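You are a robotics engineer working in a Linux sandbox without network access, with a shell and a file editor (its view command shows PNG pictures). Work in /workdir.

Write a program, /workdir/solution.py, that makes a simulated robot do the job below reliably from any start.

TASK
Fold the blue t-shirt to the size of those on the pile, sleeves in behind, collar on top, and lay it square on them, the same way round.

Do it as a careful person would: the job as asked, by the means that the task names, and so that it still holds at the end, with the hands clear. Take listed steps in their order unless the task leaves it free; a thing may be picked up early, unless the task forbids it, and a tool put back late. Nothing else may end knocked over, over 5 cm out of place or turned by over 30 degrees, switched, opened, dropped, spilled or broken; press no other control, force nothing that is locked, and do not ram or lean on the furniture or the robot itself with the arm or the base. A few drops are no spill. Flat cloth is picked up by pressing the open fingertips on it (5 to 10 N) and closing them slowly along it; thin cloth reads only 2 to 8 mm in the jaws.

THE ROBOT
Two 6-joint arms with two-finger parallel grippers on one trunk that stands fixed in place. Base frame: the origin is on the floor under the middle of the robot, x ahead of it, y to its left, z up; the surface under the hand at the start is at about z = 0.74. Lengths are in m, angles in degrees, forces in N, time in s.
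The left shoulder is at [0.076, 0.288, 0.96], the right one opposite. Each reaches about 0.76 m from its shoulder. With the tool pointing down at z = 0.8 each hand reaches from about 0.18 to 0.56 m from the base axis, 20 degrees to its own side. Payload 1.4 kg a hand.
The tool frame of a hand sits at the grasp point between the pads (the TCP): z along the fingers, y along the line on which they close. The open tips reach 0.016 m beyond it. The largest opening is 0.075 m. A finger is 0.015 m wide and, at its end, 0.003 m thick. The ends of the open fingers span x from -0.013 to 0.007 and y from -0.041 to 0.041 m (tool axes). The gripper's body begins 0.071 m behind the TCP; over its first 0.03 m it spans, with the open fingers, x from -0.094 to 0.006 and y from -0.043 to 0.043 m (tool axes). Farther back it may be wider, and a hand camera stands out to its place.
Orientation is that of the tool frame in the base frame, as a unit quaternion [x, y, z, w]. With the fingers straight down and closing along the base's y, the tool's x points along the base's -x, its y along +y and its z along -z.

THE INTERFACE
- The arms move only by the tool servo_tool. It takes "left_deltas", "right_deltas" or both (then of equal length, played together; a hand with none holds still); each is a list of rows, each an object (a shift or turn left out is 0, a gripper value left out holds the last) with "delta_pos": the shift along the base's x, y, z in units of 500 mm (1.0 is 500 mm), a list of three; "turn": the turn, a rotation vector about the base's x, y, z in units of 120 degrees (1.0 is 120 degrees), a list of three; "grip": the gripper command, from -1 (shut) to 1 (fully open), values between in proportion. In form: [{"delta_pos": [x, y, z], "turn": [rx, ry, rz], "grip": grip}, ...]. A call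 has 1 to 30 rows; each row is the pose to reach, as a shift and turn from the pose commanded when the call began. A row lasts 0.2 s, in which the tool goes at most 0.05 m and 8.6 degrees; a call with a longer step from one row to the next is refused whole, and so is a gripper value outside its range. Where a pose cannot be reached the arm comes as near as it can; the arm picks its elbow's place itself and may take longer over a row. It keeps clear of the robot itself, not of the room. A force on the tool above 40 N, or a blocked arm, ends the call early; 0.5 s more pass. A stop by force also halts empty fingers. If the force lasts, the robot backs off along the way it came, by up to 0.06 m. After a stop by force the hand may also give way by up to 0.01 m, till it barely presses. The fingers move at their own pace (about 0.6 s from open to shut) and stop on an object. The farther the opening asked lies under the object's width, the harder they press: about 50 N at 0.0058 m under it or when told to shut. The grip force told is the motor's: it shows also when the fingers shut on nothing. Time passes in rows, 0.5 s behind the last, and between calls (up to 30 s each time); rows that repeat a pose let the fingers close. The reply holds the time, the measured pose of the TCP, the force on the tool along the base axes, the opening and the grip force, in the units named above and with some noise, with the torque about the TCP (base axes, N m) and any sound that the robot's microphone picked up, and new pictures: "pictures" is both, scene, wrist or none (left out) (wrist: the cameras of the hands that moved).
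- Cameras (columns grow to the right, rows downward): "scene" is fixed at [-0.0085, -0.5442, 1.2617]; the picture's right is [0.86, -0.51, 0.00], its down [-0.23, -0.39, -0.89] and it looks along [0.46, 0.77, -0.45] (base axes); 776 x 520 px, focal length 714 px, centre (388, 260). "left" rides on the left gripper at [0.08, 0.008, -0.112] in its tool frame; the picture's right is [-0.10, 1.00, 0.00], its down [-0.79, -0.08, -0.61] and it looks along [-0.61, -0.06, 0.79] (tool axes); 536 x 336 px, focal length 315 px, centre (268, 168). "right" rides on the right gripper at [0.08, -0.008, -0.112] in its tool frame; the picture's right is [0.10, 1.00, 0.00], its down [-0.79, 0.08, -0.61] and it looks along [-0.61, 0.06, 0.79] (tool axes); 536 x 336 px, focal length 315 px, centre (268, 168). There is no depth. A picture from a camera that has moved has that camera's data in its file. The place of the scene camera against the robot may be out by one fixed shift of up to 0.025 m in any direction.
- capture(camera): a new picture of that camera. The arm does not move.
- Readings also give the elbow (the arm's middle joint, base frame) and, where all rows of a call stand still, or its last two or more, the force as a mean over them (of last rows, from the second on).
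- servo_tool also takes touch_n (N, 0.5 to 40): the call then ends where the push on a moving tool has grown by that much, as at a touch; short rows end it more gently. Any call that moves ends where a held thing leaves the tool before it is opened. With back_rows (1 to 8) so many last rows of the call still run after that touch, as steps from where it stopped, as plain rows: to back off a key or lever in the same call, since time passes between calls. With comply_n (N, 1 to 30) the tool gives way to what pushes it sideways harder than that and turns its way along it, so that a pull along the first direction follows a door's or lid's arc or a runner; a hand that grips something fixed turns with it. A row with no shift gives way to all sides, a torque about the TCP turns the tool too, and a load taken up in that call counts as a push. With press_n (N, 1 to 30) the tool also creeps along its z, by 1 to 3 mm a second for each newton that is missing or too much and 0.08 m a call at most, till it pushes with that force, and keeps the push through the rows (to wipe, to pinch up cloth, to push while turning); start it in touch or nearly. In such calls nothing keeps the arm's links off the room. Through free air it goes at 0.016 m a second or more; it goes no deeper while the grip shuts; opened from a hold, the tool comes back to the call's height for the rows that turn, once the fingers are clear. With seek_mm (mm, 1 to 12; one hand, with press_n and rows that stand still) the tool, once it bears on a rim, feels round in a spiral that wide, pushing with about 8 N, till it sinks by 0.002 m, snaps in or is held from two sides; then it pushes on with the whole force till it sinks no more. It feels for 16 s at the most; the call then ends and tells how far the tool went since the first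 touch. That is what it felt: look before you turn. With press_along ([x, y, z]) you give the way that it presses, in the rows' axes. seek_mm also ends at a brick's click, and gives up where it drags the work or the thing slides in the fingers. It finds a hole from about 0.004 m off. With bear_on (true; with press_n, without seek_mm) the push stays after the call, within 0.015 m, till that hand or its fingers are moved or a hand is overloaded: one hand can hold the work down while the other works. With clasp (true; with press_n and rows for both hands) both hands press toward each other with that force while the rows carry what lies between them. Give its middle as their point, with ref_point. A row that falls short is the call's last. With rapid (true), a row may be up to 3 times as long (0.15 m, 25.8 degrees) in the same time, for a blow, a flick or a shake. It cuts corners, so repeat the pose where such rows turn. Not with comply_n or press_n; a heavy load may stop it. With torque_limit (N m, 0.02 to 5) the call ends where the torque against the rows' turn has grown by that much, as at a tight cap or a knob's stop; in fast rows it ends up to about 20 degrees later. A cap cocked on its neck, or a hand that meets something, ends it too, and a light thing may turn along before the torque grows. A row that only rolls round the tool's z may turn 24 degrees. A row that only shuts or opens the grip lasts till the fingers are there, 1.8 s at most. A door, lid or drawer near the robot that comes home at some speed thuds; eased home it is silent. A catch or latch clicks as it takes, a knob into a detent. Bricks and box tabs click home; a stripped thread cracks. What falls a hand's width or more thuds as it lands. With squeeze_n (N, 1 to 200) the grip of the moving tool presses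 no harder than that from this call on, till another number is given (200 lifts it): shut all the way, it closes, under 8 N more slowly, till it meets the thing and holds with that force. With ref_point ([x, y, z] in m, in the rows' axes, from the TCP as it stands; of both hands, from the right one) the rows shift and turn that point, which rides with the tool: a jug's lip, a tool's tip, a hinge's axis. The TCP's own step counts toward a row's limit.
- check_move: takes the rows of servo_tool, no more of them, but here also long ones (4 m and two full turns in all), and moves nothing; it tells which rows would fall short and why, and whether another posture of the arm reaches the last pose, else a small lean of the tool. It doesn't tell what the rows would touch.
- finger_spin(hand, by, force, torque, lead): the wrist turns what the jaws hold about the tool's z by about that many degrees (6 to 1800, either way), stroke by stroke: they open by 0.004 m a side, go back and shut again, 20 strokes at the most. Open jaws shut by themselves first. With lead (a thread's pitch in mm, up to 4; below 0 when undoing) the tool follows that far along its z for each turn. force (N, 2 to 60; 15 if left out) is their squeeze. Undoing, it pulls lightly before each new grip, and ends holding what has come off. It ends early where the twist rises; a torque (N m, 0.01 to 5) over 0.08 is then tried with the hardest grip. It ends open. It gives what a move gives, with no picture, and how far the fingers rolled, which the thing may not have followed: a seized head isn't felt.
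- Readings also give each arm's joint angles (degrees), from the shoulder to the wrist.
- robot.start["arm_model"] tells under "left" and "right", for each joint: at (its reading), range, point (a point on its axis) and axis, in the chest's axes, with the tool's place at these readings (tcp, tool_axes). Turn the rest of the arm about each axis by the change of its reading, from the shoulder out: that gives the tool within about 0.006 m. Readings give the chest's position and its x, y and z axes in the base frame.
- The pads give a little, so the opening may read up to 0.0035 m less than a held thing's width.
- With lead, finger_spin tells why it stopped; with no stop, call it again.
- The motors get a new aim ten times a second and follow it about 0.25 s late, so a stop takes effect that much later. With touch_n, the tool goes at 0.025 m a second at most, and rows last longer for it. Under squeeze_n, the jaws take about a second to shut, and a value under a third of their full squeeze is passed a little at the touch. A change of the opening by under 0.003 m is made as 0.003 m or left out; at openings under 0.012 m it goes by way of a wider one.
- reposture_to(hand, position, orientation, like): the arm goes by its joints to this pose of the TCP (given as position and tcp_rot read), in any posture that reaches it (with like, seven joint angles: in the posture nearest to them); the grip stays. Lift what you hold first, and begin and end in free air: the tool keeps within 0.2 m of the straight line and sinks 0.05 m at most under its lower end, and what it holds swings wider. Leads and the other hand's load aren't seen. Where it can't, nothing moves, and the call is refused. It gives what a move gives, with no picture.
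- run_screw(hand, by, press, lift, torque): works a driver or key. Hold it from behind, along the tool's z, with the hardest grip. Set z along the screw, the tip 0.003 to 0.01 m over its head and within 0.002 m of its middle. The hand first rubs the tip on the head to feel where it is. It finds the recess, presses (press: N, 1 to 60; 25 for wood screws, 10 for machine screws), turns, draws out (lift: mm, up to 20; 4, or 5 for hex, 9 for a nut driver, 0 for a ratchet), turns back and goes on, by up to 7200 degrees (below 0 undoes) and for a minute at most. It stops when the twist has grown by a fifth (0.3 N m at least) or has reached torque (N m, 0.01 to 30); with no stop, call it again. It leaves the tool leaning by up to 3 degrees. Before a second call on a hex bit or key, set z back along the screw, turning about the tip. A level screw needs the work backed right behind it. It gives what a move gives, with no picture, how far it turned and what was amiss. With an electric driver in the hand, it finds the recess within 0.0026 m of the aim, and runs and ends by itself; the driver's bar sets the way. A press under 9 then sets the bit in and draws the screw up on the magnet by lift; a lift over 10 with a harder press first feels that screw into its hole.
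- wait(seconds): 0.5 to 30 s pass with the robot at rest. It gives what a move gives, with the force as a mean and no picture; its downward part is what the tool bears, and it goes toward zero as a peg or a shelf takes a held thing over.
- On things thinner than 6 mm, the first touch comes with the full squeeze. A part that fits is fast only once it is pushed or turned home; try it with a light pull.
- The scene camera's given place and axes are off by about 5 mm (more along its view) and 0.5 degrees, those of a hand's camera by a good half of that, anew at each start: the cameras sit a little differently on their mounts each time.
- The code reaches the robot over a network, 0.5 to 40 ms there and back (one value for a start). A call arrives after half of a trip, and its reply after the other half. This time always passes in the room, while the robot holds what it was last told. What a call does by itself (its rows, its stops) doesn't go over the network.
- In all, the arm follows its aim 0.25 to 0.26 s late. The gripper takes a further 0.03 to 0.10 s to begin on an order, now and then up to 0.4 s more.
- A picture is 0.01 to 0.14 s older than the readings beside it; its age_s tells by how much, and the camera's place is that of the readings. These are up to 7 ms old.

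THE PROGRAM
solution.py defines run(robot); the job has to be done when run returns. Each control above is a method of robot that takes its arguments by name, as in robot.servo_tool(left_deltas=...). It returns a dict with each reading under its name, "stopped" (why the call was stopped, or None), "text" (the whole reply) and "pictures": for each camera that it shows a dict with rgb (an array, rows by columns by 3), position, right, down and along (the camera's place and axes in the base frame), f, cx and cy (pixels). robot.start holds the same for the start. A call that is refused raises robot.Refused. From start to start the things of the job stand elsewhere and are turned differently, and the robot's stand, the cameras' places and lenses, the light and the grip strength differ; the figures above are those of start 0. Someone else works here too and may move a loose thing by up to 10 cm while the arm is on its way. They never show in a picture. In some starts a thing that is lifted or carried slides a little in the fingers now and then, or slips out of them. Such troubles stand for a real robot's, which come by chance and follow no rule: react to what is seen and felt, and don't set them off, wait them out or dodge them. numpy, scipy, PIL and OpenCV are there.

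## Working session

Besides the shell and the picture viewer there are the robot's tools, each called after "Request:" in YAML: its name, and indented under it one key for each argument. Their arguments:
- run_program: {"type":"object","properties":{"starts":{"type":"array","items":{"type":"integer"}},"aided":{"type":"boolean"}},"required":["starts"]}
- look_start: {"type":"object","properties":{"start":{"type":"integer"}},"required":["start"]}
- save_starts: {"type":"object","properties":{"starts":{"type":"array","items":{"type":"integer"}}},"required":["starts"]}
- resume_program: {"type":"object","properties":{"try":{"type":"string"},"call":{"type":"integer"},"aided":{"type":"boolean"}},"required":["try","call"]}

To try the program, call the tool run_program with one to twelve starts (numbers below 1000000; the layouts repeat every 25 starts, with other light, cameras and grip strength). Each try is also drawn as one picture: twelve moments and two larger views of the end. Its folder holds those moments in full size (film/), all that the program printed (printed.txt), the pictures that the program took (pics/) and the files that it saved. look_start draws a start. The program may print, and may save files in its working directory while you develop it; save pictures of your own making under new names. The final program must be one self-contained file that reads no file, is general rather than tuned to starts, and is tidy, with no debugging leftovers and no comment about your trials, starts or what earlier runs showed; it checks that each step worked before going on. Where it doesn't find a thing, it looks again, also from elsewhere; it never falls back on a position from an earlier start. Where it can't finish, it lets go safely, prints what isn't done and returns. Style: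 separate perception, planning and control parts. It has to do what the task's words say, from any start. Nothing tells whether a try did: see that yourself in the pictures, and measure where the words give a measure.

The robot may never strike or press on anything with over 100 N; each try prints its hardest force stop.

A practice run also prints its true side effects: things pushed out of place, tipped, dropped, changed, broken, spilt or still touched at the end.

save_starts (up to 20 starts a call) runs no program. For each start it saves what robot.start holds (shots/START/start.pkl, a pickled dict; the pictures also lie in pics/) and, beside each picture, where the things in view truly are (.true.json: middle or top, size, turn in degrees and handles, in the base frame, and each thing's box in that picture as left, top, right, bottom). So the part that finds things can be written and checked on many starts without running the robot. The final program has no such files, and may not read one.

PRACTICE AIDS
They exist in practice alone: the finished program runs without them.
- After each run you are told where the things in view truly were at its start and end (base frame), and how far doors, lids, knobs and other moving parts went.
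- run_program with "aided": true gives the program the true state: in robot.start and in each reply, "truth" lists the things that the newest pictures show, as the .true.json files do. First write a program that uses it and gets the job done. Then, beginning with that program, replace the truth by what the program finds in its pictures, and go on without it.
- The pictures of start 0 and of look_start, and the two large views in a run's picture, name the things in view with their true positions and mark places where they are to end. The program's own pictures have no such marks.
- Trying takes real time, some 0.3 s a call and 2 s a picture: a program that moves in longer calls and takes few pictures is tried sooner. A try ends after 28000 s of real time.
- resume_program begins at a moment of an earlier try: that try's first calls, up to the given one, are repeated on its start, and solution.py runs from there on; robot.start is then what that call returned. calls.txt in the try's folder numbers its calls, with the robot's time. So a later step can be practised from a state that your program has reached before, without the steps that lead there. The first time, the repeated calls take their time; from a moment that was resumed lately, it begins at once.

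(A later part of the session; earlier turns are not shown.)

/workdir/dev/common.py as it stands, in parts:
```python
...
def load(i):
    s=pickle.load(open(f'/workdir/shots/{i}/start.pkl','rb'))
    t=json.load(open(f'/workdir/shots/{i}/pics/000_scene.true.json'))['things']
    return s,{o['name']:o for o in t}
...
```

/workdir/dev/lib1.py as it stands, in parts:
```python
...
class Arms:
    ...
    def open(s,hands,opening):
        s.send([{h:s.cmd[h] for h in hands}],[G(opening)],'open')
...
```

```bash
cd /workdir; cat src/b_perception.py
```

```text
# ======================================================================================
# Perception
# ======================================================================================

def mirrored(half):
    """A whole outline from its left half, which runs from the near edge to the collar."""
    return np.array(half + [(u, -v, *rest) for u, v, *rest in half[::-1] if v], float)


class Shape:
    """What a garment looks like from above, in its own frame.

    The outline's points are u, v and height; `firm` tells which of them keep their place and
    `slack` how well. `top` is the height of the upper face, `badge` the u of its printed flower.
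    """
    BADGE_RADIUS = 0.0383

    def __init__(self, name, colour, outline, top, slack, badge=None, firm=lambda u, v: True):
        self.name, self.colour, self.outline = name, colour, outline[:, :2]
        self.top, self.slack, self.badge = top, slack, badge
        marks = []                                    # u, v, height, direction of the edge
        for a, b in zip(outline, np.roll(outline, -1, 0)):
            count = max(1, int(np.linalg.norm(b - a) / 0.008))
            points = a + np.outer((np.arange(count) + 0.5) / count, b - a)
            marks += [(*point, *heading(bearing(b - a))) for point in points if firm(*point[:2])]
        if badge is not None:
            marks += [(*((badge, 0) + self.BADGE_RADIUS * heading(angle)), top, *heading(angle + 90))
                      for angle in np.linspace(0, 360, 32, endpoint=False)]
        self.marks = np.array(marks)
        self.middle = (outline[:, 0].min() + outline[:, 0].max()) / 2

    def edge(self, frame, along=0.0):
        """Points on the edges of the colour, which lies to the right of their direction."""
        return np.c_[frame.world(self.marks[:, :2] + along * self.marks[:, 3:]), TABLE + self.marks[:, 2]]

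    def template(self, angle, cell):
        """Positive on the garment, negative round it and on its print; centred on its middle."""
        frame = Frame(0, 0, angle).shifted(-self.middle)
        outline = frame.world(self.outline) / cell
        half = int(np.abs(outline).max()) + 9
        inside = np.zeros((2 * half + 1,) * 2, np.uint8)
        cv2.fillPoly(inside, [np.round(outline + half).astype(np.int32)], 1)
        template = np.where(inside, 1.0, -1.5) * cv2.dilate(inside, np.ones((15, 15), np.uint8))
        if self.badge is not None:
            centre = np.round(frame.world((self.badge, 0)) / cell + half).astype(int)
            cv2.circle(template, tuple(centre.tolist()), round(self.BADGE_RADIUS / cell), -3.0, -1)
        return template.astype(np.float32)


SHIRT_OUTLINE = [(u, v, 0.0035) for u, v in [(0, 0.1674), (0.265, 0.168), (0.2487, 0.206), (0.3435, 0.265),
                                             (0.4016, 0.1656), (0.44, 0.07), (0.449, 0.058), (0.435, 0)]]
HALVED_OUTLINE = [(u, v, 0.007) for u, v in [(0, 0.165), (0.03, 0.195), (0.125, 0.22), (0.2, 0.16),
                                             (0.218, 0.069), (0.227, 0.059), (0.214, 0)]]
PILE_OUTLINE = [(-0.1126, 0.05, 0.03), (-0.1027, 0.086, 0.032), (0.088, 0.0936, 0.0325),
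                (0.099, 0.059, 0.034), (0.113, 0.0535, 0.0245), (0.1, 0, 0.022)]
PILE_HEIGHT, PILE_WIDTH, PILE_LENGTH = 0.042, 0.189, 0.229
# The seams round the collar, from its middle: two in front and two at the back of the neck.
COLLAR_SEAMS = [[(0.033, 0.063), (0.013, 0.057), (-0.007, 0.047), (-0.025, 0.028), (-0.031, 0.014), (-0.033, 0)],
                [(-0.004, 0.044), (-0.019, 0.028), (-0.0255, 0.014), (-0.0275, 0)],
                [(0.023, 0.04), (0.02, 0.02), (0.019, 0)], [(0.017, 0.036), (0.014, 0.02), (0.013, 0)]]

FLAT_SHIRT = Shape("the blue t-shirt", "blue", mirrored(SHIRT_OUTLINE), 0.0035, 0.002, badge=0.293)
HALVED_SHIRT = Shape("the half-folded t-shirt", "blue", mirrored(HALVED_OUTLINE), 0.013, 0.005,
                     badge=0.07, firm=lambda u, v: u < 0.01 and abs(v) < 0.13)
PILE = Shape("the pile", "pink", mirrored(PILE_OUTLINE), 0.033, 0.002)
PACKET = Shape("the folded t-shirt", "blue", mirrored([(-0.115, 0.096, 0.06), (0.1, 0.096, 0.06)]), 0.066, 0.01,
               badge=-0.04)
COLLAR_ON_HALVED, COLLAR_ON_PACKET = 0.181, 0.07       # u of the collar's middle
NECK = (0.033, 0)                                      # from there to the top edge
PACKET_HEIGHT = 0.056                                  # the folded shirt's edge on the pile


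class Calibration:
    """How the arms and their cameras differ from the readings, as a Gaussian belief.

    For each hand: six joint offsets, a shift of the whole arm, and the camera's turn and shift
    on its mount. Straight ahead of its shoulder a hand is very nearly where it is read to be.
    """
    SPREAD = np.array([0.6, 0.5, 0.5, 3.5, 2, 4] + [0.03] * 3 + [0.35] * 3 + [0.0025] * 3)
    DRIFT = np.array([0.05] * 6 + [0] * 9)
    AHEAD_SPREAD = 0.003

    def __init__(self):
        blocks = []
        for hand in HANDS:
            ahead = Posture(hand, hand_pose((0.47, SHOULDER[hand][1]), 0.1, 0))
            tip = np.c_[np.radians(ahead.levers).T, np.eye(3), np.zeros((3, 6))] / self.AHEAD_SPREAD
            blocks.append(np.linalg.inv(np.diag(self.SPREAD ** -2) + tip.T @ tip))
        self.covariance = block_diag(*blocks)
        self.mean = np.zeros(len(self.covariance))

    @staticmethod
    def part(hand):
        return np.arange(15) + 15 * HANDS.index(hand)

    def of(self, hand):
        return self.mean[self.part(hand)]

    def error(self, hand, pose):
        """Shift and turn from where a hand is read to be to where it is."""
        shift, rotation = Posture(hand, pose).effect(self.of(hand)[:6])
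        return shift + self.of(hand)[6:9], rotation

    def truly(self, hand, pose):
        return pose.moved(*self.error(hand, pose))

    def reading(self, hand, pose):
        """What a hand reads when it truly is at the pose."""
        guess = pose
        for _ in range(2):
            guess = pose.moved(*np.negative(self.error(hand, guess)))
        return guess

    def learn(self, mean, covariance):
        self.mean, self.covariance = mean, covariance + np.diag(np.tile(self.DRIFT, 2) ** 2)


class View:
    """One picture of a hand's camera."""
    FINGER = np.array([(0.007, 0, 0.016), (-0.013, 0, 0.016), (0.007, 0.0035, 0.016),
                       (0.006, 0, -0.071), (-0.07, 0, -0.071), (0.006, 0.0285, -0.06)])
    PALM = np.array([(0.006, 0.12, -0.062), (0.006, -0.12, -0.062), (-0.09, 0.14, -0.1), (-0.09, -0.14, -0.1)])

    def __init__(self, reading, hand):
        picture = reading["pictures"][hand]
        self.hand, self.pose = hand, read_pose(reading, hand)
        self.posture = Posture(hand, self.pose)
        self.eye = np.array(picture["position"])
        self.axes = np.array([picture["right"], picture["down"], picture["along"]])
        self.focal, self.centre = picture["f"], np.array([picture["cx"], picture["cy"]])
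        rgb = cv2.GaussianBlur(picture["rgb"].astype(np.float32), (0, 0), 0.8)
        gripper = self._gripper(rgb.shape[:2], reading[hand + "_finger_gap"])
        self.clear = 1.0 - cv2.dilate(gripper, np.ones((23, 23), np.uint8))
        self.clear[[0, -1]] = self.clear[:, [0, -1]] = 0
        red, green, blue = np.moveaxis(np.log(rgb + 4), 2, 0)
        self.contrast = {"blue": blue - 0.75 * green, "pink": red - 0.75 * green}
        blueness = blue - 0.5 * (green + red)
        blueness -= np.clip(np.median(blueness[gripper > 0]), -0.1, 0.1)
        tints = {"blue": np.tanh((blueness - 0.16) / 0.1),
                 "pink": np.tanh((red + 0.7 * blue - 1.7 * green - 0.08) / 0.08)}
        burnt = {"blue": rgb[..., 2] > 250, "pink": rgb[..., 0] > 250}
        self.evidence = {c: np.where(burnt[c], np.maximum(tints[c], 0), tints[c]) for c in tints}
        lines = cv2.morphologyEx(red, cv2.MORPH_BLACKHAT, np.ones((9, 9), np.uint8))
        cloth = cv2.erode((self.evidence["blue"] >= 0).astype(np.uint8), np.ones((5, 5), np.uint8))
        self.evidence["seam"] = np.tanh(lines / 0.15) * cloth

    def _gripper(self, size, gap):
        mask = np.zeros(size, np.uint8)
        finger = self.FINGER + (0, gap / 2, 0)
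        for part in (finger, finger * (1, -1, 1), self.PALM):
            pixels = self.project(self.pose.tip + (part - (0, 0, TIP)) @ self.pose.rot.T, np.zeros(15))
            cv2.fillConvexPoly(mask, cv2.convexHull(pixels.astype(np.int32)), 1)
        return mask

    def camera(self, errors, wobble=0.0):
        """The camera's true place and axes, given this arm's part of the calibration."""
        shift, rotation = self.posture.effect(errors[:6])
        swing = turn(rotation + wobble)
        eye = self.pose.tip + shift + errors[6:9] + swing @ (self.eye - self.pose.tip + self.pose.rot @ errors[12:])
        return eye, self.axes @ (swing @ turn(self.pose.rot @ errors[9:12])).T

    def project(self, points, errors, wobble=0.0):
        eye, axes = self.camera(errors, wobble)
        local = (points - eye) @ axes.T
        return self.centre + self.focal * local[..., :2] / np.maximum(local[..., 2:], 1e-3)

    @staticmethod
    def sample(image, pixels, order=1):
        return map_coordinates(image, [pixels[..., 1] - 0.5, pixels[..., 0] - 0.5], order=order)

    def edges(self, colour, pixels, normals, window):
        """For each pixel: is it in sight, does the colour end within the window, and how far out."""
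        steps = np.arange(-window - 4, window + 5)
        probes = pixels[:, None] + steps[None, :, None] * normals[:, None]
        drop = -gaussian_filter1d(self.sample(self.contrast[colour], probes), 1.3, axis=1, order=1)
        clear = minimum_filter1d(self.sample(self.clear, probes, 0), 7, axis=1)
        drop, clear, steps = (drop * clear)[:, 3:-3], clear[:, 3:-3], steps[3:-3]
        best = 1 + drop[:, 1:-1].argmax(1)
        before, peak, after = (drop[np.arange(len(drop)), best + k] for k in (-1, 0, 1))
        offset = steps[best] + 0.5 * (before - after) / np.minimum(before - 2 * peak + after, -1e-6)
        in_sight = clear[:, window + 1] > 0
        found = in_sight & (peak > 0.022) & (np.minimum(before, after) > 0) & (peak >= np.maximum(before, after))
        return in_sight, found, np.where(found, offset, 0.0)


def evidence_map(views, calibration, colour, places, height):
    """How much the given places look like that colour: 1 surely, -1 surely not, 0 unseen."""
    points = np.dstack([places, np.full(places.shape[:2], TABLE + height)])
    total, seen = np.zeros(places.shape[:2]), np.zeros(places.shape[:2])
    for view in views:
        pixels = view.project(points, calibration.of(view.hand))
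        clear = view.sample(view.clear, pixels, 0)
        total += clear * view.sample(view.evidence[colour], pixels)
        seen += clear
    return (total / np.maximum(seen, 1)).astype(np.float32)


def search(shape, views, calibration, near=None, cell=0.005):
    """The rough frame of a shape on the table, preferring places near an earlier frame, or None."""
    places = np.dstack(np.meshgrid(np.arange(0.1, 0.9, cell), np.arange(-0.8, 0.7, cell)))
    evidence = evidence_map(views, calibration, shape.colour, places, shape.top)
    evidence = np.maximum(evidence, 0.25 * evidence)      # the colour counts for more than its absence
    pull, ahead = 0.0, 0.0
    if near is not None:
        pull, ahead = np.linalg.norm(places - near.world((shape.middle, 0)), axis=2) / 0.1, near.angle
    best = (0.05, None)
    for angle in ahead + np.arange(-45, 46, 3):
        template = shape.template(angle, cell)
        score = cv2.filter2D(evidence, -1, template, borderType=cv2.BORDER_CONSTANT) / np.abs(template).sum()
        score = score - 0.02 * (pull + abs(angle - ahead) / 45)
        cell_index = np.unravel_index(score.argmax(), score.shape)
        if score[cell_index] > best[0]:
            best = (score[cell_index], Frame(*places[cell_index], angle).shifted(-shape.middle))
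    return best[1]


class Sighting(NamedTuple):
    frame: Frame
    support: float          # share of the outline in sight that lies on an edge
    spread: float           # how well the frame is pinned down
    mean: np.ndarray        # the calibration that goes with the frame
    covariance: np.ndarray


def fit(shape, frame, views, calibration, adjust):
    """Lay the shape's outline on the edges in the views; with `adjust` the calibration may give."""
    prior = np.r_[frame, calibration.mean, np.zeros(3 * len(views))]
    arms = slice(3, 3 + len(calibration.mean))      # the state: frame, calibration, each view's wobble
    information = block_diag(np.diag(np.array([0.03, 0.03, 8]) ** -2),
                             np.linalg.inv(calibration.covariance) * (1 if adjust else 1e8),
                             np.eye(3 * len(views)) / 0.25 ** 2)
    state = prior.copy()
    for window in (36, 28, 20, 12, 8, 5, 4, 4):
        rows, offsets, sighted = [], [], 0
        for number, view in enumerate(views):
            own = np.r_[0:3, arms.start + calibration.part(view.hand), arms.stop + 3 * number + np.arange(3)]

            def outline(values, along=0.0):
                return view.project(shape.edge(Frame(*values[:3]), along), values[3:-3], values[-3:])

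            pixels = outline(state[own])
            along = outline(state[own], 0.002) - pixels
            normals = along[:, ::-1] * (1, -1) / (np.linalg.norm(along, axis=1, keepdims=True) + 1e-9)
            distance = np.linalg.norm(shape.edge(Frame(*state[:3])) - view.eye, axis=1)
            noise = np.hypot(1.5, shape.slack * view.focal / distance)
            in_sight, found, offset = view.edges(shape.colour, pixels, normals, max(window, int(2 * noise.mean())))
            slopes = np.zeros((len(pixels), len(state)))
            for index, nudge in zip(own, 1e-6 * np.eye(len(own))):
                slopes[:, index] = ((outline(state[own] + nudge) - pixels) * normals).sum(1) / 1e-6
            rows.append((slopes / noise[:, None])[found])
            offsets.append((offset / noise)[found])
            sighted += in_sight.sum()
        rows, offsets, step = np.vstack(rows), np.concatenate(offsets), np.zeros(len(state))
        for _ in range(6):
            weights = 1 / (1 + ((offsets - rows @ step) / (window / 6)) ** 2)
            hessian = rows.T @ (rows * weights[:, None]) + information
            step = np.linalg.solve(hessian, rows.T @ (offsets * weights) + information @ (prior - state))
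        state += step
    support = (np.abs(offsets - rows @ step) < 1).sum() / max(sighted, 40)
    spreads = np.sqrt(np.diag(np.linalg.inv(hessian[:3, :3])))
    spread = np.hypot(*spreads[:2]) + 0.15 * np.radians(spreads[2])
    return Sighting(Frame(*state[:3]), support, spread, state[arms], np.linalg.inv(hessian)[arms, arms])


def locate(shape, views, calibration, near=None, adjust=False):
    """The frame of a shape in the views, or None where they don't show it clearly."""
    starts = [start for start in (search(shape, views, calibration, near), near) if start]
    if not starts:
        return None
    best = max((fit(shape, start, views, calibration, adjust) for start in starts), key=lambda s: s.support)
    inside = best.frame.world(np.linspace(shape.outline, (shape.middle, 0), 12)[1:7])
    colour = evidence_map(views, calibration, shape.colour, inside, shape.top).mean()
    if best.support < 0.5 or best.spread > 0.008 or colour < -0.1:
        return None
    if adjust:
        calibration.learn(best.mean, best.covariance)
    return best.frame


def find_collar(views, calibration, near, height, reach=0.05, cell=0.001):
    """The frame of the collar's middle within `reach` of a guess, or None where its seams don't show."""
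    def fine_lines(image):
        return cv2.GaussianBlur(image, (0, 0), 0.0016 / cell) - cv2.GaussianBlur(image, (0, 0), 0.006 / cell)

    half = np.round(np.array([0.05, 0.075]) / cell).astype(int)
    u, v = (cell * np.arange(-size, size + 1) for size in half + round(reach / cell))
    places = near.world(np.dstack(np.meshgrid(u, v)))
    evidence = fine_lines(evidence_map(views, calibration, "seam", places, height))
    best = (0.3, None)
    for angle in range(-12, 13, 3):
        template = np.zeros(2 * half[::-1] + 1, np.float32)
        for seam in COLLAR_SEAMS:
            points = Frame(0, 0, angle).world(mirrored(seam)) / cell + half
            cv2.polylines(template, [np.round(points).astype(np.int32)], False, 1.0, 2)
        score = cv2.matchTemplate(evidence + 1e-4, fine_lines(template), cv2.TM_CCORR_NORMED)
        row, column = np.unravel_index(score.argmax(), score.shape)
        if score[row, column] > best[0]:
            best = (score[row, column], Frame(*places[row + half[1], column + half[0]], near.angle + angle))
    return best[1]


def overhang(views, calibration, pile, cell=0.003):
    """How far the blue cloth on the pile reaches beyond its far, near, left and right edge, or None."""
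    steps = np.arange(-0.3, 0.3, cell)
    local = np.dstack(np.meshgrid(steps, steps))
    blue = evidence_map(views, calibration, "blue", pile.world(local), PACKET_HEIGHT) > 0.3
    blue = cv2.morphologyEx(blue.astype(np.uint8), cv2.MORPH_OPEN, np.ones((3, 3), np.uint8))
    labels = cv2.connectedComponents(blue)[1]
    on_pile = labels[(np.abs(local) < (PILE_LENGTH / 2, PILE_WIDTH / 2)).all(2) & (blue > 0)]
    cloth = local[np.isin(labels, on_pile)]
    if not len(cloth):
        return None
    (far, left), (near, right) = cloth.max(0), -cloth.min(0)
    return np.array([far, near, left, right]) - np.repeat([PILE_LENGTH, PILE_WIDTH], 2) / 2
```

```bash
cd /workdir; cat dev/exp.py; cat dev/q.py; cat dev/state.py; cat dev/pilet.py; ls runs | tail -15; grep -n "push" runs/067_start223/log.txt; tail -30 runs/067_start223/log.txt
```

```text
import json
def experiment(robot):
    global job, arms, grip, pile
    Q = json.load(open('/workdir/dev/queue.json')); state, code = Q[0]; json.dump(Q[1:], open('/workdir/dev/queue.json', 'w'))
    log('VAR', state, code)
    S = pickle.load(open(f'/workdir/dev/states/{state}.pkl', 'rb'))
    job = Job.__new__(Job); job.calibration = c = Calibration(); c.mean, c.covariance = S['mean'], S['cov']
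    job.arms = arms = Arms(robot, c); arms.sent = {h: Pose(*p) for h, p in S['sent'].items()}
    job.pile = pile = Frame(*S['pile']); grip = Hold(*S['grip']); job.laid = True; job.home = Frame(*S['home'], 1) if S['home'] else None
    exec(code, globals())
def shape(tag):
    b = TRUTH['blue']; P = Frame(*TRUTH['pink']['centre'][:2], TRUTH['pink']['yaw'] + 90) if 'pink' in TRUTH else pile
    C = np.array(sorted(P.local(np.array(b['corners'])[:, :2]).tolist())); C = np.array(sorted(C[:2].tolist(), key=lambda c: -c[1]) + sorted(C[2:].tolist(), key=lambda c: -c[1]))
    log('SHAPE', tag, (C * 1000).round().astype(int).tolist(), 'neck', (P.local(b['neck'][:2]) * 1000).round(), 'top', b['top_z'], 'mid', b['centre'][2])
def snap(tag, cams=('right', 'left')):
    for cam in cams:
        L = arms.robot.capture(camera=cam); note(L); im = L['pictures'][cam]['rgb'][..., ::-1]
        cv2.imwrite(f'snap_{len([f for f in os.listdir(".") if f.startswith("snap")]):02d}_{tag}_{cam}.jpg', im if cam == 'scene' else im[::-1, ::-1])
    shape(tag)
def lay(cuts=(), cams=('right', 'left')):
    path = side_fold_paths(grip, pile)[1]; last = 0
    for k in cuts:
        arms.follow(path[last:k]); last = k; snap(f'row{k}', cams)
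    arms.carry(path[last:], settle=1)
def release(): job.smooth()
def final():
    arms.fly({'left': raised(arms.aim(), 0)['left'].moved([0, 0.2, 0.05])}); arms.fly(pile_hover('right', pile)); v = [arms.view('right')]; arms.grip(['right'], 0.004); v += [arms.view('right')] * 2
    overhang(v, job.calibration, pile); shape('final'); snap('final', ['scene'])
def at_end():
    path = side_fold_paths(grip, pile)[1]
    arms.sent = {h: job.calibration.reading(h, within_reach(h, [m[h] for m in path], job.calibration)[-1]) for h in HANDS}
def track(pts, opening=None, step=0.012, start=None, **k):
    """pts: (left, up, roll) from the start; values may be (left hand, right hand) pairs"""
    start = start or arms.aim(); V = np.append(pile.axes[1], 0); U = np.append(pile.axes[0], 0)
    g = lambda x, i: x[i] if isinstance(x, tuple) else x
    moves = [{h: start[h].moved(g(p[0], i) * V + g(p[1], i) * UP, -g(p[2] if len(p) > 2 else 0, i) * U) for i, h in enumerate(HANDS)} for p in pts]
    return arms.go(*moves, step=step, opening=opening, **k)
def away(): arms.go(raised(arms.aim(), 0.05), step=0.02); arms.go(raised(arms.aim(), 0.1))
def lay2(pts, u=-0.012, twist=0.0, skew=0.005, step=0.02, cuts=(), cams=('right',), pre=None, span=0.004, settle=1):
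    """pts: (v, height of the middle, rise[, right lean]) in the pile's frame"""
    def over(v, height, rise=0.0, lean=15):
        return Hold(*pile.world((u + skew * rise / 0.03, v)), pile.angle + twist, PILE_HEIGHT + height, grip.span + span, -20, 0, 5, 8, 20, -lean, rise)
    holds = [over(*p) for p in pts]; arms.go(holds[0].move(), step=0.02, settle=3)
    path = through(holds, step); last = 0
    for k in cuts:
        arms.follow(path[last:k]); last = k; snap(f'row{k}', cams)
    arms.carry(path[last:], settle=settle)
BACK = [(0.003, 0.098), (0.037, 0.045, 0, 10), (0.062, 0.026, 0, 5)]
def press(u, v, z, opening=0.05, hand='right', yaw=0):
    m = {hand: hand_pose(pile.world((u, v)), PILE_HEIGHT + z, pile.angle + yaw)}
    arms.go(raised(m, 0.06), opening=opening); arms.go(m, step=0.008, settle=2); arms.go(raised(m, 0.06), step=0.02)
import json
def queue(*jobs): json.dump(jobs,open('/workdir/dev/queue.json','w'))
"""state.py RUN starts: rebuild the program's state where the shirt hangs over the pile -> dev/states/RUN_start.pkl"""
import sys,os,re; sys.path.insert(0,'/workdir/dev'); from common import *
RUN=sys.argv[1]; os.makedirs('/workdir/dev/states',exist_ok=True)
for st in sys.argv[2:]:
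    D=f'/workdir/runs/{RUN}_start{st}'; src=open(D+'/solution.py').read(); G={}; exec(src[:src.index('# ---- development hook')],G); globals().update({k:v for k,v in G.items() if not k.startswith('__')})
    G.update(G['VARS'].get(int(st),{}))
    L=open(D+'/log.txt').read(); R=pickle.load(open(D+'/rec.pkl','rb'))
    i=int(re.findall(r'LOC the half-folded t-shirt \[(\d+)\]',L)[-1]); seen=Frame(*map(float,re.findall(r'LOC the half-folded t-shirt \[\d+\] ok \(([-\d. ]+)\)',L)[-1].split()))
    col=re.search(r'COL \[%d\] \[([-\d. ]+)\]'%(i+1),L).group(1); neck=seen.shifted(COLLAR_ON_HALVED).shifted(*np.array(col.split(),float)/1000)
    pile=Frame(*map(float,re.search(r'OVER .*? pile \(([-\d. ]+)\)',L).group(1).split()))
    c=Calibration(); c.mean,c.covariance=R[i]['mean'],R[i]['cov']; grip=side_fold_grip(seen,neck,c); carry=side_fold_paths(grip,pile)[0]
    sent={h:c.reading(h,within_reach(h,[m[h] for m in carry],c)[-1]) for h in HANDS}
    ns=[int(n) for n in re.findall(r'#(\d+) t=\d+ fold_onto_pile.fold.carry',L)]
    calls=[l.split() for l in open(D+'/calls.txt') if l[0].isdigit()]; servo=[int(l[0]) for l in calls if l[-1]=='servo_tool']
    pickle.dump(dict(mean=c.mean,cov=c.covariance,sent={h:tuple(p) for h,p in sent.items()},pile=tuple(pile),grip=tuple(grip),home=tuple(R[0]['truth']['pink']['centre'][:2]) if 'pink' in R[0]['truth'] else None),open(f'/workdir/dev/states/{RUN}_{st}.pkl','wb'))
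    print(st,'carry calls',[servo[n-1] for n in ns],'span %.3f'%grip.span,np.round(sent['left'].tip,3),'scene',np.round(json.load(open(sorted(__import__('glob').glob(f'/workdir/shots/{int(st)%25}/pics/*scene.json'))[0]))['position'],2))
import sys; sys.path.insert(0,'/workdir/dev'); from rec import *
run=sys.argv[1]
for st in sys.argv[2:]:
    last=None; out=[]
    for r in recs(run,st):
        t=r['truth']
        if 'pink' in t and 'cream' in t:
            k=(tuple(t['pink']['centre'][:2]),t['pink']['yaw'],tuple(t['cream']['centre'][:2]),t['cream']['yaw'])
            if k!=last: out.append('p%s %s c-p%s %s'%(k[0],k[1]+90,((np.array(k[2])-k[0])*1000).round(),k[3]+90)); last=k
    print(st,' | '.join(out))
064_start220
065_start222
066_start216
067_start202
067_start205
067_start206
067_start208
067_start210
067_start211
067_start212
067_start217
067_start218
067_start219
067_start221
067_start223
30:#19 t=58 slide_pile.push.fly | r [ 334. -561. 123.] e[ 2. -1. 3.] 0.4d Fz 0.4 gap 0.0749 0N
31:#20 t=59 fetch_pile.slide_pile.push | r [ 333. -561. 32.] e[ 2. -1. 2.] 0.6d Fz 1.5 gap 0.0749 0N
32:#21 t=60 fetch_pile.slide_pile.push | r [ 333. -562. 13.] e[ 1. -1. 2.] 0.4d Fz 1.5 gap 0.0749 0N
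33:#22 t=66 fetch_pile.slide_pile.push | r [ 363. -240. 12.] e[ 4. -6. 1.] 1.5d Fz 2.5 gap 0.0749 0N
34:#23 t=67 fetch_pile.slide_pile.push | r [ 358. -260. 157.] e[-2. -1. -4.] 0.9d Fz -2.4 gap 0.0749 0N
75:#56 t=159 slide_pile.push.fly | r [301. -15. 123.] e[ 2. -2. 3.] 0.8d Fz 0.6 gap 0.0749 0N
76:#57 t=160 return_pile.slide_pile.push | r [301. -13. 34.] e[2. 1. 4.] 0.8d Fz 0.3 gap 0.0749 0N
77:#58 t=161 return_pile.slide_pile.push | r [300. -13. 14.] e[1. 1. 3.] 0.7d Fz 0.7 gap 0.0749 0N
78:#59 t=166 return_pile.slide_pile.push | r [ 345. -234. 16.] e[0. 0. 0.] 0.0d Fz 0.7 gap 0.0749 0N
80:#60 t=167 return_pile.slide_pile.push | r [ 337. -211. 162.] e[-1. -1. -5.] 0.5d Fz -3.1 gap 0.0749 0N
83:#62 t=172 slide_pile.push.fly | r [ 361. -214. 123.] e[-1. -2. 3.] 0.6d Fz 1.6 gap 0.0749 0N
84:#63 t=173 return_pile.slide_pile.push | r [ 364. -212. 32.] e[ 3. -0. 2.] 0.7d Fz 1.9 gap 0.0749 0N
85:#64 t=174 return_pile.slide_pile.push | r [ 364. -214. 15.] e[ 3. -2. 4.] 0.7d Fz 2.8 gap 0.0749 0N
86:#65 t=178 return_pile.slide_pile.push | r [ 365. -321. 23.] e[40. 17. 13.] 8.0d Fz 7.8 gap 0.0746 0N
87:#66 t=179 return_pile.slide_pile.push | r [ 323. -314. 158.] e[-3. -0. -3.] 0.7d Fz -2.5 gap 0.0749 0N
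#46 t=133 fold_onto_pile.smooth.pat | r [ 260. -233. 55.] e[ 1. -1. 1.] 0.3d Fz 2.1 gap 0.0198 0N
#47 t=134 fold_onto_pile.smooth.pat | r [ 256. -233. 112.] e[-3. -1. -2.] 0.4d Fz -2.3 gap 0.0198 0N
#48 t=136 fold_onto_pile.smooth.pat | r [ 312. -146. 110.] e[-2. -1. -0.] 0.3d Fz -0.3 gap 0.0149 0N
#49 t=139 fold_onto_pile.smooth.pat | r [ 315. -145. 53.] e[1. 0. 3.] 0.3d Fz 1.6 gap 0.0149 0N
#50 t=140 fold_onto_pile.smooth.pat | r [ 313. -146. 106.] e[-1. -0. -4.] 0.5d Fz -2.0 gap 0.0149 0N
#51 t=143 faults.pile_views.fly | r [ 252. -173. 151.] e[-1. -1. 1.] 0.7d Fz 0.1 gap 0.0749 0N
#52 t=144 faults.pile_views.grip | r [ 251. -173. 150.] e[-1. -1. 0.] 0.4d Fz 0.8 gap 0.0040 0N
#53 t=147 pile_views.rest.fly | r [ 271. -319. 238.] e[ 0. 1. -2.] 0.5d Fz -2.4 gap 0.0749 0N
#54 t=150 faults.pile_views.fly | l [ 279. -100. 151.] e[1. 1. 1.] 0.5d Fz -1.4 gap 0.0746 0N
COL [15] [  4. -10.] 6.0 neck [28.8  1. ]
COL [17] [ 2. -3.] -9.0 neck [30.7  1.8]
OVER [15, 16, 17] [-18.5   8.5  10.5  -7.5] pile (0.3338 -0.1479 16.2) true [0.336, -0.146, 0.771]
#55 t=154 return_pile.rest.fly | l [270. 321. 239.] e[-0. 1. -1.] 0.3d Fz -1.3 gap 0.0746 0N
#56 t=159 slide_pile.push.fly | r [301. -15. 123.] e[ 2. -2. 3.] 0.8d Fz 0.6 gap 0.0749 0N
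#57 t=160 return_pile.slide_pile.push | r [301. -13. 34.] e[2. 1. 4.] 0.8d Fz 0.3 gap 0.0749 0N
#58 t=161 return_pile.slide_pile.push | r [300. -13. 14.] e[1. 1. 3.] 0.7d Fz 0.7 gap 0.0749 0N
#59 t=166 return_pile.slide_pile.push | r [ 345. -234. 16.] e[0. 0. 0.] 0.0d Fz 0.7 gap 0.0749 0N
  >> stopped in row 21 (right hand): the force on the tool passed its limit at 40 N (the readings are from after the stop); the commanded pose is now the measured one
#60 t=167 return_pile.slide_pile.push | r [ 337. -211. 162.] e[-1. -1. -5.] 0.5d Fz -3.1 gap 0.0749 0N
#61 t=169 spot_pile.overhead.fly | r [ 338. -342. 210.] e[1. 0. 1.] 0.2d Fz 0.3 gap 0.0749 0N
PACKET [18] (0.3525 -0.3503 -2.1) true [0.356, -0.336, 0.771]
#62 t=172 slide_pile.push.fly | r [ 361. -214. 123.] e[-1. -2. 3.] 0.6d Fz 1.6 gap 0.0749 0N
#63 t=173 return_pile.slide_pile.push | r [ 364. -212. 32.] e[ 3. -0. 2.] 0.7d Fz 1.9 gap 0.0749 0N
#64 t=174 return_pile.slide_pile.push | r [ 364. -214. 15.] e[ 3. -2. 4.] 0.7d Fz 2.8 gap 0.0749 0N
#65 t=178 return_pile.slide_pile.push | r [ 365. -321. 23.] e[40. 17. 13.] 8.0d Fz 7.8 gap 0.0746 0N
#66 t=179 return_pile.slide_pile.push | r [ 323. -314. 158.] e[-3. -0. -3.] 0.7d Fz -2.5 gap 0.0749 0N
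#67 t=182 spot_pile.overhead.fly | r [ 361. -430. 208.] e[-0. -0. -2.] 0.5d Fz -0.8 gap 0.0749 0N
PACKET [19] (0.3275 -0.4301 -0.6) true [0.338, -0.417, 0.771]
#68 t=186 rest.fly | r [ 271. -321. 239.] e[ 1. -1. -1.] 0.8d Fz 1.0 gap 0.0749 0N
wall 911
```

```bash
cd /workdir; for r in runs/067_* runs/043_*; do echo $r; grep -A1 "slide_pile.push" $r/log.txt | grep -v "^--" | awk '{print}' | cut -c1-150 | grep -E "slide_pile|>>" | tail -6 | head -5; done
```

```text
runs/067_start202
#23 t=69 fetch_pile.slide_pile.push | r [ 361. -261. 160.] e[ 0. -2. -1.] 0.7d Fz -1.5 gap 0.0750 0N
#56 t=165 slide_pile.push.fly | r [308. -10. 125.] e[2. 1. 5.] 0.7d Fz 1.0 gap 0.0750 0N
#57 t=166 return_pile.slide_pile.push | r [306. -10. 34.] e[-0. 1. 4.] 0.7d Fz 2.1 gap 0.0750 0N
#58 t=168 return_pile.slide_pile.push | r [306. -11. 15.] e[0. 0. 4.] 0.5d Fz 2.1 gap 0.0750 0N
#59 t=173 return_pile.slide_pile.push | r [ 320. -282. 9.] e[ 2. 6. -2.] 1.1d Fz -2.6 gap 0.0750 0N
runs/067_start205
#23 t=70 fetch_pile.slide_pile.push | r [ 360. -260. 158.] e[-1. -1. -3.] 0.6d Fz -2.4 gap 0.0749 0N
#56 t=164 slide_pile.push.fly | r [305. -8. 123.] e[ 1. -0. 3.] 0.7d Fz 0.2 gap 0.0746 0N
#57 t=165 return_pile.slide_pile.push | r [306. -6. 34.] e[2. 2. 4.] 0.7d Fz 1.6 gap 0.0746 0N
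#58 t=166 return_pile.slide_pile.push | r [305. -7. 15.] e[1. 1. 4.] 0.6d Fz 1.4 gap 0.0746 0N
#59 t=172 return_pile.slide_pile.push | r [ 323. -285. 10.] e[ 3. 6. -1.] 1.5d Fz -0.5 gap 0.0746 0N
runs/067_start206
#23 t=66 fetch_pile.slide_pile.push | r [ 359. -261. 156.] e[-2. -1. -5.] 0.9d Fz -1.3 gap 0.0750 0N
#57 t=160 slide_pile.push.fly | r [311. -13. 122.] e[-1. -3. 1.] 1.0d Fz 0.7 gap 0.0749 0N
#58 t=162 return_pile.slide_pile.push | r [311. -13. 30.] e[-1. -3. 0.] 0.8d Fz 1.7 gap 0.0749 0N
#59 t=163 return_pile.slide_pile.push | r [310. -13. 12.] e[-1. -4. 1.] 0.8d Fz 0.6 gap 0.0749 0N
#60 t=168 return_pile.slide_pile.push | r [ 369. -283. 4.] e[-3. 4. -7.] 0.3d Fz -1.2 gap 0.0749 0N
runs/067_start208
#23 t=67 fetch_pile.slide_pile.push | r [ 360. -266. 157.] e[-1. -3. -4.] 0.7d Fz -2.6 gap 0.0746 0N
#56 t=153 slide_pile.push.fly | r [305. -18. 123.] e[ 1. -0. 3.] 0.7d Fz 1.5 gap 0.0746 0N
#57 t=154 return_pile.slide_pile.push | r [307. -14. 33.] e[3. 3. 3.] 0.7d Fz 0.9 gap 0.0746 0N
#58 t=156 return_pile.slide_pile.push | r [305. -16. 13.] e[1. 2. 2.] 0.5d Fz 0.3 gap 0.0746 0N
#59 t=161 return_pile.slide_pile.push | r [ 371. -332. 9.] e[-1. 5. -2.] 1.4d Fz 0.4 gap 0.0746 0N
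runs/067_start210
#23 t=65 fetch_pile.slide_pile.push | r [ 359. -262. 158.] e[-1. -2. -3.] 0.9d Fz -3.0 gap 0.0745 0N
#57 t=156 slide_pile.push.fly | r [298. -13. 122.] e[-0. -1. 2.] 0.6d Fz 0.5 gap 0.0751 0N
#58 t=158 return_pile.slide_pile.push | r [298. -11. 32.] e[1. 1. 2.] 0.7d Fz 1.9 gap 0.0751 0N
#59 t=159 return_pile.slide_pile.push | r [298. -11. 13.] e[-0. 1. 2.] 0.5d Fz 1.3 gap 0.0751 0N
#60 t=164 return_pile.slide_pile.push | r [ 324. -285. 8.] e[-1. 6. -3.] 0.7d Fz -3.6 gap 0.0751 0N
runs/067_start211
#23 t=71 fetch_pile.slide_pile.push | r [ 357. -268. 157.] e[-3. -1. -4.] 0.7d Fz -2.5 gap 0.0745 0N
#56 t=163 slide_pile.push.fly | r [302. -20. 123.] e[ 1. -1. 3.] 0.8d Fz 2.2 gap 0.0749 0N
#57 t=164 return_pile.slide_pile.push | r [301. -20. 34.] e[-0. -0. 4.] 0.5d Fz 0.5 gap 0.0749 0N
#58 t=165 return_pile.slide_pile.push | r [301. -18. 13.] e[0. 1. 2.] 0.4d Fz 1.0 gap 0.0749 0N
#59 t=171 return_pile.slide_pile.push | r [ 373. -334. 9.] e[-1. 5. -2.] 1.1d Fz 0.9 gap 0.0749 0N
runs/067_start212
#23 t=66 fetch_pile.slide_pile.push | r [ 358. -260. 157.] e[-3. -1. -4.] 0.9d Fz -3.1 gap 0.0748 0N
#57 t=159 slide_pile.push.fly | r [302. -17. 120.] e[-3. -3. 0.] 1.1d Fz 0.9 gap 0.0748 0N
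#58 t=160 return_pile.slide_pile.push | r [302. -16. 30.] e[-3. -3. -0.] 1.1d Fz 2.2 gap 0.0748 0N
#59 t=161 return_pile.slide_pile.push | r [302. -17. 11.] e[-3. -3. 0.] 1.2d Fz 2.1 gap 0.0748 0N
#60 t=167 return_pile.slide_pile.push | r [ 317. -331. 6.] e[-3. 2. -5.] 0.6d Fz -1.7 gap 0.0748 0N
runs/067_start217
#23 t=69 fetch_pile.slide_pile.push | r [ 360. -261. 159.] e[ 0. -2. -2.] 0.4d Fz -1.7 gap 0.0750 0N
#56 t=160 slide_pile.push.fly | r [302. -14. 124.] e[ 1. -1. 4.] 0.5d Fz 1.9 gap 0.0750 0N
#57 t=161 return_pile.slide_pile.push | r [304. -13. 36.] e[ 3. -0. 5.] 0.5d Fz 1.0 gap 0.0750 0N
#58 t=162 return_pile.slide_pile.push | r [303. -12. 15.] e[2. 0. 4.] 0.3d Fz 0.8 gap 0.0750 0N
#59 t=169 return_pile.slide_pile.push | r [ 375. -386. 10.] e[-0. 4. -1.] 0.9d Fz 0.5 gap 0.0750 0N
runs/067_start218
#24 t=80 fetch_pile.slide_pile.push | r [ 360. -288. 157.] e[-1. -1. -4.] 0.6d Fz -1.4 gap 0.0750 0N
#57 t=176 slide_pile.push.fly | r [306. -34. 124.] e[1. 0. 4.] 0.6d Fz 1.7 gap 0.0746 0N
#58 t=177 return_pile.slide_pile.push | r [306. -34. 33.] e[ 2. -0. 3.] 0.5d Fz 1.2 gap 0.0746 0N
#59 t=178 return_pile.slide_pile.push | r [305. -34. 14.] e[1. 0. 3.] 0.3d Fz 1.2 gap 0.0746 0N
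#60 t=183 return_pile.slide_pile.push | r [ 374. -285. 9.] e[ 0. 6. -2.] 1.3d Fz -0.5 gap 0.0746 0N
runs/067_start219
#23 t=72 fetch_pile.slide_pile.push | r [ 361. -259. 157.] e[ 1. 0. -4.] 0.6d Fz -2.2 gap 0.0750 0N
#57 t=164 slide_pile.push.fly | r [293. -16. 121.] e[-2. -3. 1.] 1.1d Fz 0.5 gap 0.0750 0N
#58 t=165 return_pile.slide_pile.push | r [294. -17. 32.] e[-1. -3. 2.] 0.9d Fz 1.8 gap 0.0750 0N
#59 t=166 return_pile.slide_pile.push | r [294. -15. 12.] e[-0. -2. 1.] 0.9d Fz -0.2 gap 0.0750 0N
#60 t=172 return_pile.slide_pile.push | r [ 372. -387. 8.] e[-3. 3. -3.] 0.5d Fz 0.6 gap 0.0750 0N
runs/067_start221
#23 t=70 fetch_pile.slide_pile.push | r [ 359. -260. 160.] e[-2. -1. -1.] 0.6d Fz -3.0 gap 0.0750 0N
#56 t=160 slide_pile.push.fly | r [302. -15. 123.] e[-0. -2. 3.] 0.7d Fz 1.4 gap 0.0750 0N
#57 t=161 return_pile.slide_pile.push | r [302. -14. 31.] e[-1. -1. 1.] 0.8d Fz 0.6 gap 0.0750 0N
#58 t=163 return_pile.slide_pile.push | r [301. -14. 11.] e[-2. -1. 0.] 0.3d Fz 1.7 gap 0.0750 0N
#59 t=168 return_pile.slide_pile.push | r [ 323. -338. 10.] e[ 1. 5. -1.] 1.0d Fz -0.9 gap 0.0750 0N
runs/067_start223
#60 t=167 return_pile.slide_pile.push | r [ 337. -211. 162.] e[-1. -1. -5.] 0.5d Fz -3.1 gap 0.0749 0N
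#62 t=172 slide_pile.push.fly | r [ 361. -214. 123.] e[-1. -2. 3.] 0.6d Fz 1.6 gap 0.0749 0N
#63 t=173 return_pile.slide_pile.push | r [ 364. -212. 32.] e[ 3. -0. 2.] 0.7d Fz 1.9 gap 0.0749 0N
#64 t=174 return_pile.slide_pile.push | r [ 364. -214. 15.] e[ 3. -2. 4.] 0.7d Fz 2.8 gap 0.0749 0N
#65 t=178 return_pile.slide_pile.push | r [ 365. -321. 23.] e[40. 17. 13.] 8.0d Fz 7.8 gap 0.0746 0N
runs/043_start200
#23 t=72 fetch_pile.slide_pile.push | r [ 359. -259. 158.] e[-1. -0. -3.] 0.8d Fz -1.7 gap 0.0751 0N
#51 t=151 slide_pile.push.fly | r [301. -12. 124.] e[-1. -1. 4.] 0.7d Fz 0.3 gap 0.0751 0N
#52 t=152 return_pile.slide_pile.push | r [303. -10. 35.] e[1. 1. 5.] 0.6d Fz 1.8 gap 0.0751 0N
#53 t=154 return_pile.slide_pile.push | r [302. -11. 14.] e[1. 0. 3.] 0.4d Fz 0.9 gap 0.0751 0N
#54 t=160 return_pile.slide_pile.push | r [ 322. -384. 8.] e[-1. 4. -3.] 1.1d Fz -1.2 gap 0.0751 0N
runs/043_start201
#23 t=66 fetch_pile.slide_pile.push | r [ 358. -259. 158.] e[-3. 0. -4.] 0.6d Fz -1.7 gap 0.0749 0N
#49 t=145 slide_pile.push.fly | r [308. -7. 123.] e[ 1. -0. 3.] 0.5d Fz 0.8 gap 0.0746 0N
#50 t=146 return_pile.slide_pile.push | r [309. -5. 33.] e[1. 2. 3.] 0.5d Fz 1.5 gap 0.0746 0N
#51 t=148 return_pile.slide_pile.push | r [309. -6. 14.] e[1. 1. 3.] 0.4d Fz 1.8 gap 0.0746 0N
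#52 t=153 return_pile.slide_pile.push | r [ 371. -285. 9.] e[ 1. 6. -2.] 1.3d Fz -1.1 gap 0.0746 0N
runs/043_start203
#24 t=77 fetch_pile.slide_pile.push | r [ 361. -259. 158.] e[ 0. -0. -3.] 0.6d Fz -2.1 gap 0.0745 0N
#50 t=152 slide_pile.push.fly | r [306. -12. 124.] e[0. 0. 4.] 0.4d Fz 1.4 gap 0.0750 0N
#51 t=153 return_pile.slide_pile.push | r [307. -10. 33.] e[1. 2. 3.] 0.3d Fz 2.0 gap 0.0750 0N
#52 t=154 return_pile.slide_pile.push | r [306. -10. 15.] e[1. 2. 4.] 0.3d Fz 1.3 gap 0.0750 0N
#53 t=158 return_pile.slide_pile.push | r [ 372. -240. 8.] e[ 0. 5. -3.] 1.2d Fz -0.4 gap 0.0750 0N
runs/043_start204
#23 t=66 fetch_pile.slide_pile.push | r [ 358. -263. 159.] e[-2. 0. -2.] 0.7d Fz -1.9 gap 0.0750 0N
#49 t=155 slide_pile.push.fly | r [302. -15. 123.] e[ 0. -1. 3.] 0.6d Fz 0.4 gap 0.0750 0N
#50 t=156 return_pile.slide_pile.push | r [302. -13. 33.] e[1. 1. 3.] 0.7d Fz 1.4 gap 0.0750 0N
#51 t=157 return_pile.slide_pile.push | r [302. -13. 13.] e[0. 1. 2.] 0.4d Fz 0.9 gap 0.0750 0N
#52 t=163 return_pile.slide_pile.push | r [ 323. -327. 10.] e[ 2. 6. -1.] 1.2d Fz -1.0 gap 0.0750 0N
runs/043_start207
#23 t=68 fetch_pile.slide_pile.push | r [ 361. -278. 157.] e[ 0. 1. -4.] 0.6d Fz -0.5 gap 0.0750 0N
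#50 t=150 slide_pile.push.fly | r [292. -35. 124.] e[-2. 0. 4.] 0.6d Fz 0.9 gap 0.0750 0N
#51 t=151 return_pile.slide_pile.push | r [294. -34. 34.] e[-1. 1. 4.] 0.6d Fz 0.8 gap 0.0750 0N
#52 t=152 return_pile.slide_pile.push | r [294. -35. 14.] e[-0. 1. 3.] 0.5d Fz 1.3 gap 0.0750 0N
#53 t=158 return_pile.slide_pile.push | r [ 374. -388. 9.] e[-2. 5. -2.] 0.7d Fz 0.8 gap 0.0750 0N
runs/043_start209
#25 t=67 fetch_pile.slide_pile.push | r [ 358. -268. 157.] e[-2. -1. -4.] 0.9d Fz -1.5 gap 0.0751 0N
#52 t=144 slide_pile.push.fly | r [298. -27. 121.] e[ 1. -4. 0.] 1.0d Fz 0.0 gap 0.0748 0N
#53 t=146 return_pile.slide_pile.push | r [300. -24. 30.] e[ 3. -1. 0.] 1.0d Fz 1.0 gap 0.0748 0N
#54 t=147 return_pile.slide_pile.push | r [298. -26. 11.] e[ 0. -3. 0.] 1.0d Fz 2.1 gap 0.0748 0N
#55 t=151 return_pile.slide_pile.push | r [ 375. -231. 8.] e[-1. 2. -3.] 1.2d Fz 2.0 gap 0.0748 0N
runs/043_start213
#23 t=70 fetch_pile.slide_pile.push | r [ 360. -264. 157.] e[-1. -1. -4.] 0.6d Fz -1.8 gap 0.0751 0N
#49 t=146 slide_pile.push.fly | r [314. -14. 124.] e[4. 1. 4.] 0.6d Fz 2.0 gap 0.0749 0N
#50 t=147 return_pile.slide_pile.push | r [312. -13. 33.] e[1. 2. 3.] 0.4d Fz 0.8 gap 0.0749 0N
#51 t=148 return_pile.slide_pile.push | r [312. -14. 15.] e[1. 0. 3.] 0.4d Fz 1.6 gap 0.0749 0N
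#52 t=154 return_pile.slide_pile.push | r [ 420. -282. 11.] e[ 1. 6. -0.] 1.5d Fz -0.3 gap 0.0749 0N
runs/043_start214
#25 t=68 fetch_pile.slide_pile.push | r [ 359. -260. 157.] e[-2. -1. -4.] 0.7d Fz -1.5 gap 0.0747 0N
#51 t=148 slide_pile.push.fly | r [317. -9. 125.] e[1. 0. 5.] 0.9d Fz 1.9 gap 0.0751 0N
#52 t=149 return_pile.slide_pile.push | r [316. -8. 33.] e[-1. 1. 3.] 0.5d Fz 1.7 gap 0.0751 0N
#53 t=150 return_pile.slide_pile.push | r [316. -9. 14.] e[-0. 1. 3.] 0.3d Fz 0.5 gap 0.0751 0N
#54 t=155 return_pile.slide_pile.push | r [ 420. -280. 14.] e[4. 9. 3.] 1.8d Fz 1.5 gap 0.0751 0N
runs/043_start215
#23 t=73 fetch_pile.slide_pile.push | r [ 359. -296. 158.] e[-1. -1. -3.] 0.7d Fz -2.1 gap 0.0750 0N
#50 t=150 slide_pile.push.fly | r [290. -54. 120.] e[-2. -3. -0.] 0.8d Fz 1.1 gap 0.0750 0N
#51 t=151 return_pile.slide_pile.push | r [289. -53. 30.] e[-3. -2. 0.] 0.8d Fz 1.7 gap 0.0750 0N
#52 t=152 return_pile.slide_pile.push | r [289. -53. 11.] e[-3. -2. 0.] 0.8d Fz 0.7 gap 0.0750 0N
#53 t=159 return_pile.slide_pile.push | r [ 316. -436. 7.] e[-6. 2. -4.] 0.9d Fz 1.0 gap 0.0750 0N
runs/043_start216
#23 t=69 fetch_pile.slide_pile.push | r [ 359. -260. 158.] e[-2. -0. -3.] 0.7d Fz -2.5 gap 0.0751 0N
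#49 t=144 slide_pile.push.fly | r [297. -19. 123.] e[ 1. -0. 3.] 0.7d Fz 0.8 gap 0.0751 0N
#50 t=145 return_pile.slide_pile.push | r [296. -17. 33.] e[1. 1. 3.] 0.7d Fz 1.7 gap 0.0751 0N
#51 t=146 return_pile.slide_pile.push | r [296. -19. 13.] e[ 0. -1. 2.] 0.3d Fz 0.6 gap 0.0751 0N
#52 t=150 return_pile.slide_pile.push | r [ 323. -226. 9.] e[ 2. 7. -2.] 1.3d Fz -0.1 gap 0.0751 0N
runs/043_start220
#24 t=78 fetch_pile.slide_pile.push | r [ 358. -263. 156.] e[-2. 0. -5.] 0.6d Fz -2.3 gap 0.0750 0N
#51 t=156 slide_pile.push.fly | r [306. -18. 120.] e[ 0. -1. 0.] 0.9d Fz 0.5 gap 0.0748 0N
#52 t=157 return_pile.slide_pile.push | r [305. -17. 30.] e[-1. -1. 0.] 0.8d Fz 1.7 gap 0.0748 0N
#53 t=158 return_pile.slide_pile.push | r [305. -17. 12.] e[-1. -1. 1.] 0.8d Fz 0.1 gap 0.0748 0N
#54 t=164 return_pile.slide_pile.push | r [ 320. -390. 6.] e[-0. 2. -5.] 0.7d Fz -0.9 gap 0.0748 0N
runs/043_start222
#23 t=70 fetch_pile.slide_pile.push | r [ 358. -258. 157.] e[-2. 1. -4.] 0.7d Fz -3.0 gap 0.0746 0N
#49 t=145 slide_pile.push.fly | r [299. -9. 123.] e[ 2. -1. 3.] 0.8d Fz 0.1 gap 0.0749 0N
#50 t=146 return_pile.slide_pile.push | r [300. -8. 34.] e[2. 1. 4.] 0.8d Fz 1.4 gap 0.0749 0N
#51 t=147 return_pile.slide_pile.push | r [300. -7. 15.] e[2. 1. 4.] 0.6d Fz 0.5 gap 0.0749 0N
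#52 t=153 return_pile.slide_pile.push | r [ 379. -342. 10.] e[ 0. 6. -1.] 1.5d Fz 0.8 gap 0.0749 0N
```

```bash
cd /workdir; python dev/pilet.py 067 223 202 206; cat runs/067_start223/calls.txt | sed -n 68,90p; cat runs/067_start223/printed.txt; ls runs/067_start223 runs/067_start223/film; python - <<'E'
import pickle
R=pickle.load(open('/workdir/runs/067_start223/rec.pkl','rb'))
print(R[17]['truth']['cream']); print(R[18]['truth']['cream']); print(R[18]['truth']['pink'])
E
```

```text
223 p(0.327, -0.435) 1.0 c-p[10.  4.] -1.0 | p(0.336, -0.146) 16.0 c-p[   1. -285.] -1.0 | p(0.336, -0.146) 16.0 c-p[11.  3.] 15.0 | p(0.356, -0.336) 6.0 c-p[14. 27.] 13.0 | p(0.338, -0.417) -6.0 c-p[24. 51.] 8.0
202 p(0.327, -0.385) 1.0 c-p[10.  4.] -1.0 | p(0.346, -0.142) 16.0 c-p[10.  5.] 15.0 | p(0.336, -0.377) 2.0 c-p[10.  0.] 0.0
206 p(0.377, -0.385) 1.0 c-p[10.  4.] -1.0 | p(0.346, -0.145) 15.0 c-p[10.  7.] 15.0 | p(0.345, -0.145) 15.0 c-p[11.  7.] 15.0 | p(0.379, -0.379) 0.0 c-p[10.  0.] 0.0
68 144.5 s servo_tool
69 144.6 s capture
70 146.9 s servo_tool
71 150.4 s servo_tool
72 150.4 s capture
73 154.0 s servo_tool
74 158.6 s servo_tool
75 159.7 s servo_tool
76 160.8 s servo_tool
77 165.5 s servo_tool
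78 167.0 s servo_tool
79 169.3 s servo_tool
80 169.4 s capture
81 172.0 s servo_tool
82 173.1 s servo_tool
83 174.2 s servo_tool
84 177.8 s servo_tool
85 179.3 s servo_tool
86 181.6 s servo_tool
87 181.6 s capture
88 185.5 s servo_tool
Done: the t-shirt lies folded on the pile.
runs/067_start223:
calls.txt
film
film.png
log.txt
pics
printed.txt
rec.pkl
solution.py

runs/067_start223/film:
00_0s.png
01_15s.png
02_37s.png
03_54s.png
04_66s.png
05_83s.png
06_95s.png
07_113s.png
08_127s.png
09_143s.png
10_174s.png
11_185s.png
{'name': 'folded cream t-shirt', 'centre': [0.347, -0.143, 0.75], 'size': [0.189, 0.229, 0.021], 'yaw': -75.0, 'tilt': 0, 'foot_top_z': [0.738, 0.762]}
{'name': 'folded cream t-shirt', 'centre': [0.37, -0.309, 0.75], 'size': [0.189, 0.229, 0.021], 'yaw': -77.0, 'tilt': 0, 'foot_top_z': [0.738, 0.762]}
{'name': 'folded pink t-shirt', 'centre': [0.356, -0.336, 0.771], 'size': [0.189, 0.229, 0.021], 'yaw': -84.0, 'tilt': 0, 'foot_top_z': [0.761, 0.782]}
```

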